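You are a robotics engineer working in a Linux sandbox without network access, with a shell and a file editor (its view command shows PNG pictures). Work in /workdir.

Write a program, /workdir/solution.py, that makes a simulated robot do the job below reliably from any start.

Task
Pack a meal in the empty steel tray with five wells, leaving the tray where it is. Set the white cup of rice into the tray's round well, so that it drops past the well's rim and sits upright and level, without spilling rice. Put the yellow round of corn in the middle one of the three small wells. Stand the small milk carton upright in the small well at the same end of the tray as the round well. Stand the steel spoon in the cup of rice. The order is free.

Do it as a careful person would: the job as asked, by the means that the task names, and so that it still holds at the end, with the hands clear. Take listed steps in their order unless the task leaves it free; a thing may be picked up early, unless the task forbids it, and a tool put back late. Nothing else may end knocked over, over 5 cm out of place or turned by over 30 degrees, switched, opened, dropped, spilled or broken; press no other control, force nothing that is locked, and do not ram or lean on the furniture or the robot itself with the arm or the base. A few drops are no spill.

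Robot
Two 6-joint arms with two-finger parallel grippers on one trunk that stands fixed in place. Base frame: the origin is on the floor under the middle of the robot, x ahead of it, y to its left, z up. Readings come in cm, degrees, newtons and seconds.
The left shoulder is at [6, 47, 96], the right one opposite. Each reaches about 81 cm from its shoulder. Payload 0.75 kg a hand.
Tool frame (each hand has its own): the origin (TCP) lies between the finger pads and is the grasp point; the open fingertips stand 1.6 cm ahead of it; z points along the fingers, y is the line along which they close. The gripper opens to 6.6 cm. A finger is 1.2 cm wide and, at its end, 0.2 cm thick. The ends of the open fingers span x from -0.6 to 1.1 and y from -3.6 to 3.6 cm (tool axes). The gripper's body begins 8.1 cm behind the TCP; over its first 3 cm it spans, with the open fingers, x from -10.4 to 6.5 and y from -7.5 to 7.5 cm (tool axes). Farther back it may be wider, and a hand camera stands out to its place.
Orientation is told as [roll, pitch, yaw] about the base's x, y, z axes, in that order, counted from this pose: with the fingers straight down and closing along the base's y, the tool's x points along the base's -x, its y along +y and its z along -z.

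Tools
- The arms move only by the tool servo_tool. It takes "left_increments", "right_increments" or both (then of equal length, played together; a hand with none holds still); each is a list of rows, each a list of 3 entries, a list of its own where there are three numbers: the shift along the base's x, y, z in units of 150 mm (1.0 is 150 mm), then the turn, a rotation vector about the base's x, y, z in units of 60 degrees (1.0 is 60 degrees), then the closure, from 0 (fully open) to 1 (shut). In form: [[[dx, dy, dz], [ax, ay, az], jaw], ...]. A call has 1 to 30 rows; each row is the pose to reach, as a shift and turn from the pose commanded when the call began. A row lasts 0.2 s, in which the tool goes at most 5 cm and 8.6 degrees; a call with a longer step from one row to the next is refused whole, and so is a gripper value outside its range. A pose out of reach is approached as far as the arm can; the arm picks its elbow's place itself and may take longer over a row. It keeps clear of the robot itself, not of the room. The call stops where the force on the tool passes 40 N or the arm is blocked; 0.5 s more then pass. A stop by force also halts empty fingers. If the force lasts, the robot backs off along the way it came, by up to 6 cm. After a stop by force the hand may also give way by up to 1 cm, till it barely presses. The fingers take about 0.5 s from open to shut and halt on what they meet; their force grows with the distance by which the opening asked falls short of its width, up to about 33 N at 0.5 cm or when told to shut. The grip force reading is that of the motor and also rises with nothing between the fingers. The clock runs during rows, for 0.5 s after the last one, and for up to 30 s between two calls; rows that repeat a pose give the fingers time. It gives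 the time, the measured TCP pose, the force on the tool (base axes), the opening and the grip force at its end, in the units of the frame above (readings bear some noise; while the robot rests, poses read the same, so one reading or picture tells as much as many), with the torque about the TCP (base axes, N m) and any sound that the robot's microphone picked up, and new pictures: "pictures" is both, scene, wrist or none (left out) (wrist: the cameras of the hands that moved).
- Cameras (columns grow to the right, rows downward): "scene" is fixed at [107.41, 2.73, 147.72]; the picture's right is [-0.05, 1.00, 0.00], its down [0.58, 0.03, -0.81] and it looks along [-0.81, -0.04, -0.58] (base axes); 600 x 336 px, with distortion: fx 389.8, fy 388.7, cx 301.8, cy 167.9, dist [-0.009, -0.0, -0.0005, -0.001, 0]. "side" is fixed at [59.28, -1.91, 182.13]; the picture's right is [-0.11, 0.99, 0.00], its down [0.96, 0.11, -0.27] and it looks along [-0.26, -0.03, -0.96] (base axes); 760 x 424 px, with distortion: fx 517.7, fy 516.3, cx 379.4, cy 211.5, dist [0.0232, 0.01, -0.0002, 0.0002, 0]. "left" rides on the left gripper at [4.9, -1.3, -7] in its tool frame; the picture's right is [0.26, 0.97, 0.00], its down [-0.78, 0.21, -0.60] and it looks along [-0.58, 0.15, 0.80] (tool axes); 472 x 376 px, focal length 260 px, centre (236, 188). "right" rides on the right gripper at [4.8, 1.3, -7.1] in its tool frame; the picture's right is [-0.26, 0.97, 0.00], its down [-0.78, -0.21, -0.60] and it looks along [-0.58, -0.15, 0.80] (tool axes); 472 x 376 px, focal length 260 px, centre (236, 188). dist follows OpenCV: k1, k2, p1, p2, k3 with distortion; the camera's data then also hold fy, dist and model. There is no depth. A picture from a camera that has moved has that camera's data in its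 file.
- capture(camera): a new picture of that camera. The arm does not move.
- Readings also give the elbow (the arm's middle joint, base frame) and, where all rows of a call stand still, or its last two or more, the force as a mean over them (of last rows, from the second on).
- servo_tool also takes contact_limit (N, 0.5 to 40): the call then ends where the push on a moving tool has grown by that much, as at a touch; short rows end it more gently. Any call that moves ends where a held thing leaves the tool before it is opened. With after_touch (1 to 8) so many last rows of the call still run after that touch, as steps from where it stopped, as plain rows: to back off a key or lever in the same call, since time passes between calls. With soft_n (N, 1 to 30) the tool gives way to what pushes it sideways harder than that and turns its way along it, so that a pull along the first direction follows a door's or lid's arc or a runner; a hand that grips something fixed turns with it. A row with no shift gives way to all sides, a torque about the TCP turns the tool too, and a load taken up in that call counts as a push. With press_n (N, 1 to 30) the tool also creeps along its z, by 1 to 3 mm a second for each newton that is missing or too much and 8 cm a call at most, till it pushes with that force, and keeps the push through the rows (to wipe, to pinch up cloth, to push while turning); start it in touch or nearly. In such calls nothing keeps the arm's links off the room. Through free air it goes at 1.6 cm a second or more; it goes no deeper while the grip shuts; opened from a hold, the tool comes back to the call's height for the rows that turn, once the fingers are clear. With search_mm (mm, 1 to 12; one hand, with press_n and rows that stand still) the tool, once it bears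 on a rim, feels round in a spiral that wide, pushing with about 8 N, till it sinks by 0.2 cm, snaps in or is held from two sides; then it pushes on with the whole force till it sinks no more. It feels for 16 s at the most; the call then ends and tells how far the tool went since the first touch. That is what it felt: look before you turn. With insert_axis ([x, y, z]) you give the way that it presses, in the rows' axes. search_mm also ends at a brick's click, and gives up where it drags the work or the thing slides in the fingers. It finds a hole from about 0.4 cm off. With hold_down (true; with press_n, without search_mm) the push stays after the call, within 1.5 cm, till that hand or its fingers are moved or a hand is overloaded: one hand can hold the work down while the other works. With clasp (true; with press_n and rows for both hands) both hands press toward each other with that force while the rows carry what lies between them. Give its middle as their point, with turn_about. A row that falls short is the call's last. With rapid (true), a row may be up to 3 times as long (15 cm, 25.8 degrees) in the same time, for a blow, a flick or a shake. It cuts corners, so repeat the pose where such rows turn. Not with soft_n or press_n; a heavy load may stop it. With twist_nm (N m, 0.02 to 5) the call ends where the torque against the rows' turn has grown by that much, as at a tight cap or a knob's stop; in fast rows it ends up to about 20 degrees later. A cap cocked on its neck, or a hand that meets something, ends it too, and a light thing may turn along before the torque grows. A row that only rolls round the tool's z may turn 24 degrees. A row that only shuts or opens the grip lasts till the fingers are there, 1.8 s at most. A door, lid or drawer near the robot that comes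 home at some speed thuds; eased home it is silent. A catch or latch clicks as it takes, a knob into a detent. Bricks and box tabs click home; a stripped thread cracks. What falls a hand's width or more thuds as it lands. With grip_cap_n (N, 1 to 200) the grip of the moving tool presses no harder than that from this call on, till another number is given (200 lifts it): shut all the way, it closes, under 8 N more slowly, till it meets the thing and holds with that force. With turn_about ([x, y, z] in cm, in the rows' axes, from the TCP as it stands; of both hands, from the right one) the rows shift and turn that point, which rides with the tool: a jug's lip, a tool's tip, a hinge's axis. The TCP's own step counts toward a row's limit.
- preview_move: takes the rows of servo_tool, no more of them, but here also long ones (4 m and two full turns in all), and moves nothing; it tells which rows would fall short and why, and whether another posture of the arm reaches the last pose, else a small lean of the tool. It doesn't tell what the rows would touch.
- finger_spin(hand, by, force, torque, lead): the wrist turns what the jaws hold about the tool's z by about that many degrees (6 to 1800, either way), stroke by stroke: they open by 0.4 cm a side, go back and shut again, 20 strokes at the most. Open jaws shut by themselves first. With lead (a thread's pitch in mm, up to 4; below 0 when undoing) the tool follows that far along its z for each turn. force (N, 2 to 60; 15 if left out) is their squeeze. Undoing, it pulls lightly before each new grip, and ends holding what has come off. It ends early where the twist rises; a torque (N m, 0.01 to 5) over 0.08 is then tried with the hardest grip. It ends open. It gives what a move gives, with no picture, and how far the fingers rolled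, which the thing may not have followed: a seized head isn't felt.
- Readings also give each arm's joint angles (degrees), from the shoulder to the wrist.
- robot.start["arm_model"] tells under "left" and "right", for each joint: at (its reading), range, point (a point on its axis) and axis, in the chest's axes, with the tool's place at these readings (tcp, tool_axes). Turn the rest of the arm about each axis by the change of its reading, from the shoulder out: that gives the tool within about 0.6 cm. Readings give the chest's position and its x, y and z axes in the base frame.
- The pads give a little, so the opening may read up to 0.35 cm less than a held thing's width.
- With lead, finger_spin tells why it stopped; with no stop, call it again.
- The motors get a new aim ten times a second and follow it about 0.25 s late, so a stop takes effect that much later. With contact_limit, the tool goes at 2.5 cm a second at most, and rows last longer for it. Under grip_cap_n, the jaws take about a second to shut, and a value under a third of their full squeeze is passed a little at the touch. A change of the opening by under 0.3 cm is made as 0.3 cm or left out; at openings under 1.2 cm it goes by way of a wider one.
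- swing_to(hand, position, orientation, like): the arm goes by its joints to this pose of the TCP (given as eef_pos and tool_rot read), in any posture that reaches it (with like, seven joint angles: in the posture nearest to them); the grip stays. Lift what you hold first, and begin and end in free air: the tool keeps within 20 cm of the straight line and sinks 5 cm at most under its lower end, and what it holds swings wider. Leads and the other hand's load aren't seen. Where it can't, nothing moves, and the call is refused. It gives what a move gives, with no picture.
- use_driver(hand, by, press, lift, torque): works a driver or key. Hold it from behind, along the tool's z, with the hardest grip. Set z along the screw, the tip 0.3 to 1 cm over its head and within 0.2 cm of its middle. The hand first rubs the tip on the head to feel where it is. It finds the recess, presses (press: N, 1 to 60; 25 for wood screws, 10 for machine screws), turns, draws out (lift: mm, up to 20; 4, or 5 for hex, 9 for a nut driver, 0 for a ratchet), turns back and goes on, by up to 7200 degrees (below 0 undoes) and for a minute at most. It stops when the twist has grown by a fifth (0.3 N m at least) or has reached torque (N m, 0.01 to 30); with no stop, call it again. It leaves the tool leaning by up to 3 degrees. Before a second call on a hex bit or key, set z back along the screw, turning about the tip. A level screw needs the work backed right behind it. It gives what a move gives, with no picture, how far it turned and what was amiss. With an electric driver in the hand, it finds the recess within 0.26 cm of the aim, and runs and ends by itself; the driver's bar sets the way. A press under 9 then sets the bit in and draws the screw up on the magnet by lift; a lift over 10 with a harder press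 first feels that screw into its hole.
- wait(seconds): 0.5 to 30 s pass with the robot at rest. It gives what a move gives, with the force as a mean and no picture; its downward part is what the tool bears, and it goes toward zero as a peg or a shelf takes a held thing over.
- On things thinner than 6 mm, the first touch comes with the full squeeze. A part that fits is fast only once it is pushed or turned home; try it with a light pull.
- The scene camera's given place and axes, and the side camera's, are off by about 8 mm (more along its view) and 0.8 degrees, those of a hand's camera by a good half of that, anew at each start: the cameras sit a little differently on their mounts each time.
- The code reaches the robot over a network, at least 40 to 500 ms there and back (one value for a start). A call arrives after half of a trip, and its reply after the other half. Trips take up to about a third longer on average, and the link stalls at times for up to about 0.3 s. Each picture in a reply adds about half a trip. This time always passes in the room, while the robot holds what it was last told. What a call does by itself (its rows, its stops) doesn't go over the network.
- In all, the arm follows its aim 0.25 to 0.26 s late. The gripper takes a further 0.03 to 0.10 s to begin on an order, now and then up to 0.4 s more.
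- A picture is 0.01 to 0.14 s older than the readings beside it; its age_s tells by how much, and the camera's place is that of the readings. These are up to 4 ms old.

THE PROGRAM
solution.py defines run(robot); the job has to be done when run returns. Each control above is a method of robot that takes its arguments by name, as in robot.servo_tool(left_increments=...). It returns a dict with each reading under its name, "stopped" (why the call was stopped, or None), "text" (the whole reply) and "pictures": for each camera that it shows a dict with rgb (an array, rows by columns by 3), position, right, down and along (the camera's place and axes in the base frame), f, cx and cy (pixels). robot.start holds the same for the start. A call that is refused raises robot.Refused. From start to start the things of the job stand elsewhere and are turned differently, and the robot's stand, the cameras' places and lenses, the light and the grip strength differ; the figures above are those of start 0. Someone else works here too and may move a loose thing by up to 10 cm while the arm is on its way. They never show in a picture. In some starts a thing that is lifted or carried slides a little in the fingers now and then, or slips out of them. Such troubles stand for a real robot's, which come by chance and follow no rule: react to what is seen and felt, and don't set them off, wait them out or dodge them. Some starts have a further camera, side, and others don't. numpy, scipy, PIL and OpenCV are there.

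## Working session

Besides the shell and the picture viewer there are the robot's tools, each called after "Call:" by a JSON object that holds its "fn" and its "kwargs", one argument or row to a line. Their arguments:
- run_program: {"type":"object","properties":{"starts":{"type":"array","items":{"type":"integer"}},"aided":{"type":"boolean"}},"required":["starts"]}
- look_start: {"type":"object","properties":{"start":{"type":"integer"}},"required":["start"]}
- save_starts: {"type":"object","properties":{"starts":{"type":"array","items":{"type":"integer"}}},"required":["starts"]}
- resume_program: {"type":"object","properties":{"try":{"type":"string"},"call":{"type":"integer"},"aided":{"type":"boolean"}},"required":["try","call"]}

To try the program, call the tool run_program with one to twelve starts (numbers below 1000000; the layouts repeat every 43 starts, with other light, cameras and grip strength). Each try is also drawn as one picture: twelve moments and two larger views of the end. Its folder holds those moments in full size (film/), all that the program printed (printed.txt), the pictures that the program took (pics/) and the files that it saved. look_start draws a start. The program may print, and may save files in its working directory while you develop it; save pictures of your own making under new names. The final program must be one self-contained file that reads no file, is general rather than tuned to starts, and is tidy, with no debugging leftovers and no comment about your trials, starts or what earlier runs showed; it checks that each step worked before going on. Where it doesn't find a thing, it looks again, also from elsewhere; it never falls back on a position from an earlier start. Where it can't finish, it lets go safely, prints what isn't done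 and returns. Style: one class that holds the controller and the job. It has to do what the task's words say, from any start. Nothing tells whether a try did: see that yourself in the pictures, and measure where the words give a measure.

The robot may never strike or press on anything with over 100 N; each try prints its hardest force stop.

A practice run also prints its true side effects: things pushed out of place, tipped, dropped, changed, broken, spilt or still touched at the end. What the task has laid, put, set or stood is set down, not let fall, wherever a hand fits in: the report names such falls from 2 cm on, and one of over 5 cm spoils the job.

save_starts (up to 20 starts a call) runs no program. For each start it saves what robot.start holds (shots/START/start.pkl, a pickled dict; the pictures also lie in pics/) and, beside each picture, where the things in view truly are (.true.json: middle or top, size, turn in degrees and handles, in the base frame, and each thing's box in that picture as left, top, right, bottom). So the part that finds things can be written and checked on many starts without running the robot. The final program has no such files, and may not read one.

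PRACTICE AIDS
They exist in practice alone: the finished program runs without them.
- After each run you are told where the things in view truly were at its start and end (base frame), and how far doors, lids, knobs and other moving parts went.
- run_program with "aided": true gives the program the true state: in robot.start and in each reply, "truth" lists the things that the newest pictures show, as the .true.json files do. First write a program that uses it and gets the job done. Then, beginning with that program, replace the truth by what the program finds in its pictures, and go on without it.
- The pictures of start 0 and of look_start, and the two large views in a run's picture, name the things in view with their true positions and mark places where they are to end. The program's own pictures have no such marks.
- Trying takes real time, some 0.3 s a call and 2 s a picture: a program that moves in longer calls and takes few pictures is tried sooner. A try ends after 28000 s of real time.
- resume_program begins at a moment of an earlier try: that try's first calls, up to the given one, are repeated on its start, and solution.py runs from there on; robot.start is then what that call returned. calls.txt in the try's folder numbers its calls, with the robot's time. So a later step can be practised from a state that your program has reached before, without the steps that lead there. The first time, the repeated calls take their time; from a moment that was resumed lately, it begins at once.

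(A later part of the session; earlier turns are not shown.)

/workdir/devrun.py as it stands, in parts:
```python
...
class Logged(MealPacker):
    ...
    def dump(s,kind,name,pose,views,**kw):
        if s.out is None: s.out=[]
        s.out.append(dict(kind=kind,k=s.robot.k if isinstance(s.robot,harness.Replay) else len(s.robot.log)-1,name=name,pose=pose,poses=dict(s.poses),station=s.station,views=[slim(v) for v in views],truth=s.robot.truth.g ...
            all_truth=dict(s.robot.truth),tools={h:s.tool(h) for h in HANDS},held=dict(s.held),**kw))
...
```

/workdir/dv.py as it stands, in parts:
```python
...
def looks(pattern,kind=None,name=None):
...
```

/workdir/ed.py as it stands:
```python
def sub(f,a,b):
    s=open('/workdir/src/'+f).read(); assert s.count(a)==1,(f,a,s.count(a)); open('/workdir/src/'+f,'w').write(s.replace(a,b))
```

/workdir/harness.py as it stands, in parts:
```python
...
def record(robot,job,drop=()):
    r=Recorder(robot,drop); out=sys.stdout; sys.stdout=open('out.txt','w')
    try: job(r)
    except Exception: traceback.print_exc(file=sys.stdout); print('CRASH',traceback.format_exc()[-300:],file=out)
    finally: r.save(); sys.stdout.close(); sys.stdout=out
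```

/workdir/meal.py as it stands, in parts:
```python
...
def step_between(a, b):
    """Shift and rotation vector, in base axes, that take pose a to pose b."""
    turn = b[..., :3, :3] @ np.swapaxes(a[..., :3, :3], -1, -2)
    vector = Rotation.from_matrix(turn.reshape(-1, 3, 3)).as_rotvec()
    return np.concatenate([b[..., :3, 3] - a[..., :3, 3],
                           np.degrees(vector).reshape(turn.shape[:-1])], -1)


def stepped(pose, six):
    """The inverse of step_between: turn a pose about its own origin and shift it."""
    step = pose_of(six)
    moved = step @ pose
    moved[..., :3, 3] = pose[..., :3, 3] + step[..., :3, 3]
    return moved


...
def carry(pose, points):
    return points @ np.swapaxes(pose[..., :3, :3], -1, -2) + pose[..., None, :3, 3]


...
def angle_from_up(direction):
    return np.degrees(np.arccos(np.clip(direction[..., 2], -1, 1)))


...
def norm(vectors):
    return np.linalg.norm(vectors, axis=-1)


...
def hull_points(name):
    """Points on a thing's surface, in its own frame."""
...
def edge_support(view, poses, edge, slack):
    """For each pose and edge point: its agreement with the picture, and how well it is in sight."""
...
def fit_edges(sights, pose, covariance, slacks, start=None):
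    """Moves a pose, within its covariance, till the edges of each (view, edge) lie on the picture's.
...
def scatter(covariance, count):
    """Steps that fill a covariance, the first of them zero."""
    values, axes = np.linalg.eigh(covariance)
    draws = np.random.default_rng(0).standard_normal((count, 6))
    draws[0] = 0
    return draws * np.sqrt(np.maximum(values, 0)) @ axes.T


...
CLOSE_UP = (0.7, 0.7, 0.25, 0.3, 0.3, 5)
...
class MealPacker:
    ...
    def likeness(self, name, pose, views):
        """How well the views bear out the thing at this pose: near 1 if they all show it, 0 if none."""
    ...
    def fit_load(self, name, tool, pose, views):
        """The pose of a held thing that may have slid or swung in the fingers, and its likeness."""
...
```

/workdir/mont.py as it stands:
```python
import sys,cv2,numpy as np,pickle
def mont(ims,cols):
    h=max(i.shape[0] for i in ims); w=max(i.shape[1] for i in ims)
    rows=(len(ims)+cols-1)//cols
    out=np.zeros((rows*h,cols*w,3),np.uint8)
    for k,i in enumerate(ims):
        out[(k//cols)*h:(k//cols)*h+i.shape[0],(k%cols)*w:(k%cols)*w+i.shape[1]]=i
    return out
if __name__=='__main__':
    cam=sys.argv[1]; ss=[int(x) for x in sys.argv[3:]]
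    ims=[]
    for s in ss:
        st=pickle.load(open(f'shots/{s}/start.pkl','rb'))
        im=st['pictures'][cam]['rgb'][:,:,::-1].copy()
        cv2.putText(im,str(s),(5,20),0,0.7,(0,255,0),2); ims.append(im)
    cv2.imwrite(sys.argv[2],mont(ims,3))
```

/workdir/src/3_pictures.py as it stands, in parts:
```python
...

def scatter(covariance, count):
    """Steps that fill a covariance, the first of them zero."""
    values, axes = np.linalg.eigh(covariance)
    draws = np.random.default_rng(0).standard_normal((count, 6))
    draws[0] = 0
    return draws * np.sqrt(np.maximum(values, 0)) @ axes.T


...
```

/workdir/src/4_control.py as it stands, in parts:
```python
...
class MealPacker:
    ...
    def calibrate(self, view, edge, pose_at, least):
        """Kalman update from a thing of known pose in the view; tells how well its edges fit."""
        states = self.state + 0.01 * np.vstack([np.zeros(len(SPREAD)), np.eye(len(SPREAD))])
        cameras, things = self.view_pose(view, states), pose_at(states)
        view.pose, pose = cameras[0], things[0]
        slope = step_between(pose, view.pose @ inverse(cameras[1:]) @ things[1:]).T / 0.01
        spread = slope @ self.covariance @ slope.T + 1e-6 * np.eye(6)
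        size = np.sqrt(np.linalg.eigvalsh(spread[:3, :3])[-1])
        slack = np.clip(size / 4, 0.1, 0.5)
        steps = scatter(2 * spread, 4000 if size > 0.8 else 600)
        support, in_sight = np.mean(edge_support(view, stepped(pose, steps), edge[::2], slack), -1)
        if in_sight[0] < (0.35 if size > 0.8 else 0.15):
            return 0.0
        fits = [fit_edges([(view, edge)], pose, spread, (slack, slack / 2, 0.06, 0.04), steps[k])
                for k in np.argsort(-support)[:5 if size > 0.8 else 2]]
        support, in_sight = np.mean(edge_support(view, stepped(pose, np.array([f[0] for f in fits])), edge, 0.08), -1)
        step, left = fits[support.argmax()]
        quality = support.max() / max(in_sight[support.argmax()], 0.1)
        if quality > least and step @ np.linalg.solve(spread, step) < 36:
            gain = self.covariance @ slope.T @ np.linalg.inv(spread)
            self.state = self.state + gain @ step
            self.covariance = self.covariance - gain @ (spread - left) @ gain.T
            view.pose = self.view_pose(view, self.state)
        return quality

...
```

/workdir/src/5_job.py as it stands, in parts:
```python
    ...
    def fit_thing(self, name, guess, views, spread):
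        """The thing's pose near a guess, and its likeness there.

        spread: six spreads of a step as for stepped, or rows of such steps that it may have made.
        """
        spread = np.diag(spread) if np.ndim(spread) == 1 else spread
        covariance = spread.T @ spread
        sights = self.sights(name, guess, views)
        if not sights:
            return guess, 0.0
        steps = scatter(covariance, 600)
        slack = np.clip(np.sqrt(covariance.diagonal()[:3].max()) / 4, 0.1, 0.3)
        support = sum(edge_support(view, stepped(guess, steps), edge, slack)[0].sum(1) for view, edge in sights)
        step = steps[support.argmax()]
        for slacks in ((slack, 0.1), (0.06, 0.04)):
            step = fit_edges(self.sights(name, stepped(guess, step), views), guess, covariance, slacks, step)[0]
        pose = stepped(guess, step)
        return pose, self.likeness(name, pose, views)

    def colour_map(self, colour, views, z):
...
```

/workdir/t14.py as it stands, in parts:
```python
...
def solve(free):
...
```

View /workdir/v/a.png

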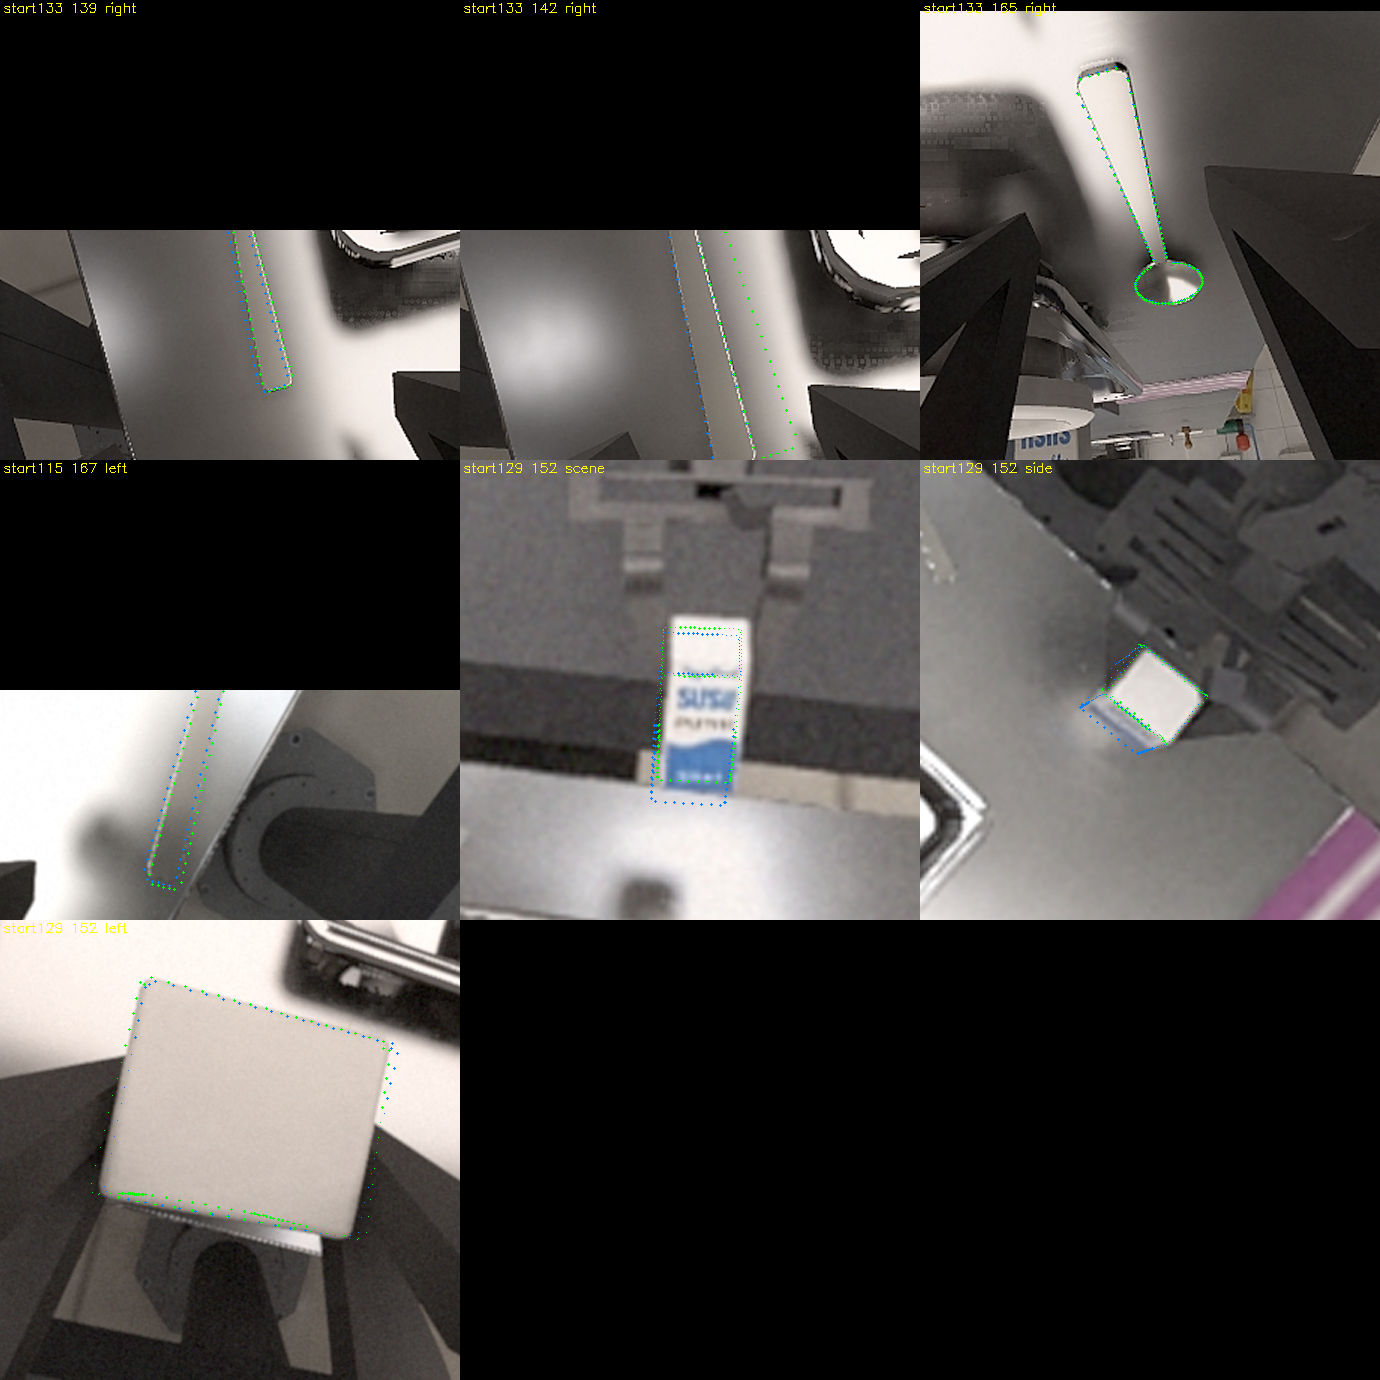

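```bash
cd /workdir; cat > t59.py <<'E'
from dv import *
import sys
def make(mode):
    def fit_thing(self,name,guess,views,spread):
        spread = np.diag(spread) if np.ndim(spread) == 1 else spread
        covariance = spread.T @ spread
        sights = self.sights(name, guess, views)
        if not sights: return guess, 0.0
        steps = scatter(covariance, 600); P=np.linalg.inv(covariance+1e-8*np.eye(6))
        slack = np.clip(np.sqrt(covariance.diagonal()[:3].max()) / 4, 0.1, 0.3)
        support = sum(edge_support(view, stepped(guess, steps), edge, slack)[0].sum(1) for view, edge in sights)
        chi=(steps@P*steps).sum(1)
        starts=[steps[support.argmax()]] if mode==0 else [steps[(support*(1-0.02*chi)).argmax()]] if mode==1 else [steps[0],steps[support.argmax()]]
        out=[]
        for step in starts:
            for slacks in ((slack, 0.1), (0.06, 0.04)):
                step = fit_edges(self.sights(name, stepped(guess, step), views), guess, covariance, slacks, step)[0]
            pose = stepped(guess, step); l=self.likeness(name, pose, views); out.append((l-0.004*step@P@step,pose,l))
        return max(out,key=lambda o:o[0])[1:]
    return fit_thing
kind=sys.argv[1]; R=[]
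for L in looks('0[12]*',kind):
    if kind=='adjust' and L.name!='spoon': continue
    if kind=='load' and L.name not in('carton','spoon'): continue
    row=[]
    for mode in (0,1,2):
        MealPacker.fit_thing=make(mode)
        if kind=='adjust': p,l=L.m.fit_thing(L.name,L.prior,L.views,CLOSE_UP)
        else: p,l=L.m.fit_load(L.name,L.tool,L.prior,L.views)
        row.append((p,l))
    R.append((L.run,L.k,L.name,L.prior,L.truth,row,L.poses['tray'],L.all_truth))
pickle.dump(R,open(f'/tmp/t59{kind}.pkl','wb'))
E
(timeout 560 python t59.py adjust &  timeout 560 python t59.py load; wait); cat > t60.py <<'E'
from dv import *
for kind in ('adjust','load'):
    R=pickle.load(open(f'/tmp/t59{kind}.pkl','rb')); print(kind,len(R))
    for run,k,name,prior,t,row,tray,T in R:
        d=[step_between(prior,p) for p,l in row]
        ax=2 if name=='carton' else 0
        dif=max(norm((carry(p,hull_points(name))-carry(row[0][0],hull_points(name)))).max() for p,l in row)
        if dif>(0.5 if kind=='adjust' else 0.8):
            tt=''
            if t: tt=f"true t{t.get('tilt')} y{t['yaw']}"
            print(run,k,name,' | '.join(f'{norm(x[:3]):.1f} {norm(x[3:]):2.0f} t{angle_from_up(p[:3,2]):.0f} l{l:.2f}' for x,(p,l) in zip(d,row)),f'prior t{angle_from_up(prior[:3,2]):.0f}',tt)
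E
python t60.py
```

```text
Traceback (most recent call last):
  File "/workdir/t59.py", line 29, in <module>
    else: p,l=L.m.fit_load(L.name,L.tool,L.prior,L.views)
                                  ^^^^^^
AttributeError: 'types.SimpleNamespace' object has no attribute 'tool'. Did you mean: 'tools'?
Traceback (most recent call last):
  File "/workdir/t59.py", line 28, in <module>
    if kind=='adjust': p,l=L.m.fit_thing(L.name,L.prior,L.views,CLOSE_UP)
                                                ^^^^^^^
AttributeError: 'types.SimpleNamespace' object has no attribute 'prior'
Traceback (most recent call last):
  File "/workdir/t60.py", line 3, in <module>
    R=pickle.load(open(f'/tmp/t59{kind}.pkl','rb')); print(kind,len(R))
                  ~~~~^^^^^^^^^^^^^^^^^^^^^^^^^^^^
FileNotFoundError: [Errno 2] No such file or directory: '/tmp/t59adjust.pkl'
```

```bash
cd /workdir; sed -i "s/    row=\[\]$/    if not hasattr(L,'prior') or (kind=='load' and not hasattr(L,'tool')): continue\n    row=[]/" t59.py; (timeout 560 python t59.py adjust &  timeout 560 python t59.py load; wait); python t60.py
```

```text
adjust 118
028_start99 136 spoon 0.6  1 t0 l0.38 | 0.6  1 t0 l0.38 | 0.1  1 t0 l0.40 prior t0 
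029_start133 142 spoon 0.8  5 t0 l0.35 | 0.1  0 t0 l0.54 | 0.1  0 t0 l0.54 prior t0 Traceback (most recent call last):
  File "/workdir/t60.py", line 3, in <module>
    R=pickle.load(open(f'/tmp/t59{kind}.pkl','rb')); print(kind,len(R))
                  ~~~~^^^^^^^^^^^^^^^^^^^^^^^^^^^^
FileNotFoundError: [Errno 2] No such file or directory: '/tmp/t59load.pkl'
```

```bash
cd /workdir; sed -i "s/for L in looks('0\[12\]\*',kind):/for L in looks(sys.argv[2],kind):/; s/t59{kind}.pkl','wb'/t59{kind}{sys.argv[3]}.pkl','wb'/" t59.py; sed -i "s/R=pickle.load(open(f'\/tmp\/t59{kind}.pkl','rb'))/R=sum((pickle.load(open(f,'rb')) for f in glob.glob(f'\/tmp\/t59{kind}*.pkl')),[])/" t60.py; export OMP_NUM_THREADS=1 OPENBLAS_NUM_THREADS=1; (python t59.py load '02[89]*' a &  python t59.py load '0[12][67]*' b; wait); python t60.py
```

```text
adjust 118
028_start99 136 spoon 0.6  1 t0 l0.38 | 0.6  1 t0 l0.38 | 0.1  1 t0 l0.40 prior t0 
029_start133 142 spoon 0.8  5 t0 l0.35 | 0.1  0 t0 l0.54 | 0.1  0 t0 l0.54 prior t0 
load 187
029_start129 152 carton 1.7 11 t12 l0.31 | 0.7  3 t5 l0.30 | 1.7 11 t12 l0.31 prior t2 
016_start17 204 spoon 0.2  5 t105 l0.37 | 1.1  8 t101 l0.33 | 0.2  5 t105 l0.37 prior t109 true t108 y5.0
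017_start10 163 carton 1.3  8 t6 l0.33 | 0.4  1 t1 l0.27 | 1.3  8 t6 l0.33 prior t3 true t2 y-66.0
017_start18 194 carton 1.7  0 t3 l0.26 | 1.7  0 t3 l0.26 | 0.6  3 t2 l0.28 prior t3 true t2 y157.0
```

```bash
cd /workdir; cat > e.py <<'E'
from ed import sub
sub('5_job.py','''        step = steps[support.argmax()]
        for slacks in ((slack, 0.1), (0.06, 0.04)):
            step = fit_edges(self.sights(name, stepped(guess, step), views), guess, covariance, slacks, step)[0]
        pose = stepped(guess, step)
        return pose, self.likeness(name, pose, views)
''','''        fits = []
        for k in {0, (support * (1 - 0.02 * surprise(steps, covariance))).argmax()}:
            step = steps[k]
            for slacks in ((slack, 0.1), (0.06, 0.04)):
                step = fit_edges(self.sights(name, stepped(guess, step), views), guess, covariance, slacks, step)[0]
            fits.append((step, self.likeness(name, stepped(guess, step), views)))
        step, likeness = max(fits, key=lambda fit: fit[1] - 0.004 * surprise(fit[0], covariance))
        return stepped(guess, step), likeness
''')
sub('3_pictures.py','''def scatter(covariance, count):''','''def surprise(steps, covariance):
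    """The squared length of steps, counted in spreads."""
    return (steps @ np.linalg.inv(covariance + 1e-8 * np.eye(6)) * steps).sum(-1)


def scatter(covariance, count):''')
sub('4_control.py','''step @ np.linalg.solve(spread, step) < 36''','''surprise(step, spread) < 36''')
E
python e.py; sh build.sh; cat > t61.py <<'E'
from dv import *
import sys
kind=sys.argv[1]; n=0
for L in looks(sys.argv[2],kind):
    if not hasattr(L,'prior') or (kind=='load' and not hasattr(L,'tool')): continue
    if kind=='adjust': p,l=L.m.fit_thing(L.name,L.prior,L.views,CLOSE_UP)
    else: p,l=L.m.fit_load(L.name,L.tool,L.prior,L.views)
    H=hull_points(L.name); n+=1
    dif=norm(carry(p,H)-carry(L.pose,H)).max() if L.name in('spoon','carton') else max(norm(p[:3,3]-L.pose[:3,3]),norm((p-L.pose)[:3,2])*5)
    if dif>(0.4 if kind=='adjust' else 0.7):
        t=L.truth; tt=f"true t{t.get('tilt')} y{t['yaw']}" if t else ''
        f=lambda q:f'{norm(step_between(L.prior,q)[:3]):.1f} {norm(step_between(L.prior,q)[3:]):2.0f} t{angle_from_up(q[:3,2]):.0f} l{L.m.likeness(L.name,q,L.views):.2f}'
        print(L.run,L.k,L.name,'old',f(L.pose),'new',f(p),f'prior t{angle_from_up(L.prior[:3,2]):.0f}',tt,flush=True)
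print(n)
E
export OMP_NUM_THREADS=1 OPENBLAS_NUM_THREADS=1; (timeout 570 python t61.py load '0[12][6789]*' > /tmp/o1 &  timeout 570 python t61.py adjust '0[12][6789]*' > /tmp/o2; wait); cat /tmp/o1 /tmp/o2
```

```text
016_start17 169 carton old 0.7  7 t10 l0.39 new 0.4  3 t2 l0.43 prior t4 true t2 y-96.0
016_start21 70 cup old 1.0  9 t12 l0.56 new 0.3  4 t6 l0.59 prior t3 true t6 y80.0
017_start10 127 cup old 1.1  4 t3 l0.60 new 0.2  7 t8 l0.60 prior t1 true t7 y150.0
017_start10 131 cup old 1.8 10 t11 l0.35 new 0.7  3 t5 l0.38 prior t2 true t9 y145.0
017_start10 163 carton old 1.3  8 t6 l0.33 new 0.4  1 t1 l0.27 prior t3 true t2 y-66.0
017_start18 190 carton old 0.7  3 t4 l0.37 new 2.5  3 t5 l0.51 prior t3 true t3 y169.0
017_start18 194 carton old 0.7  1 t4 l0.26 new 0.6  3 t2 l0.28 prior t3 true t2 y157.0
017_start19 74 cup old 1.0  5 t4 l0.73 new 1.4  8 t4 l0.67 prior t3 true t2 y-169.0
017_start24 147 spoon old 1.7 16 t83 l0.44 new 0.3  1 t68 l0.32 prior t67 true t67 y-137.0
017_start24 152 spoon old 1.4 21 t87 l0.43 new 1.3 15 t93 l0.47 prior t108 true t92 y15.0
018_start0 97 cup old 1.2 10 t12 l0.36 new 0.3  4 t6 l0.51 prior t2 true t5 y-148.0
018_start30 100 carton old 1.0  5 t1 l0.42 new 0.4  0 t4 l0.38 prior t4 true t2 y155.0
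018_start31 103 carton old 1.0  6 t8 l0.50 new 0.1  0 t4 l0.41 prior t3 true t2 y74.0
018_start32 134 carton old 0.6  4 t3 l0.40 new 0.2  1 t3 l0.41 prior t2 true t2 y25.0
028_start115 105 cup old 1.1  8 t7 l0.27 new 0.2  1 t1 l0.36 prior t0 
028_start89 77 cup old 1.1  7 t6 l0.60 new 0.1  1 t1 l0.52 prior t1 
029_start129 152 carton old 1.7 11 t12 l0.39 new 0.7  3 t5 l0.30 prior t2 
493
019_start44 29 corn old 1.7  0 t0 l0.01 new 0.4  0 t0 l0.00 prior t0 true t0 y110.0
019_start45 29 corn old 1.5  0 t0 l0.00 new 0.1  0 t0 l0.00 prior t0 true t0 y162.0
019_start45 73 cup old 1.4  0 t0 l0.03 new 0.8  0 t0 l0.03 prior t0 true t0 y-169.0
019_start45 116 carton old 2.1  3 t0 l0.04 new 1.4  5 t0 l0.04 prior t0 true t0 y158.0
019_start47 31 corn old 2.1  0 t0 l0.00 new 0.0  0 t0 l0.00 prior t0 true t0 y68.0
019_start47 72 cup old 1.8  0 t0 l0.08 new 1.6  0 t0 l0.09 prior t0 true t0 y-173.0
019_start47 117 carton old 2.1  6 t0 l0.06 new 0.3  1 t0 l0.02 prior t0 true t0 y147.0
019_start48 29 corn old 1.6  0 t0 l0.01 new 0.5  0 t0 l0.01 prior t0 true t0 y69.0
019_start50 32 corn old 2.5  0 t0 l0.00 new 0.0  0 t0 l0.00 prior t0 true t0 y-18.0
019_start50 76 cup old 2.1  0 t0 l0.02 new 0.2  0 t0 l0.00 prior t0 true t0 y108.0
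027_start52 144 spoon old 0.5  0 t0 l0.41 new 0.0  0 t0 l0.41 prior t0 true t3 y-119.0
028_start99 136 spoon old 0.6  1 t0 l0.38 new 0.1  1 t0 l0.40 prior t0 
028_start99 139 spoon old 0.2  0 t0 l0.47 new 0.6  0 t0 l0.53 prior t0 
029_start133 142 spoon old 0.8  5 t0 l0.35 new 0.1  0 t0 l0.54 prior t0 
514
```

```bash
cd /workdir; cp meal.py /tmp/meal_030.py; cat > solution.py <<'E'
import sys; sys.path.insert(0,'/workdir')
import harness, devrun
def run(robot): harness.record(robot,devrun.job,drop=('side',))
E
```

```text
(no output)
```

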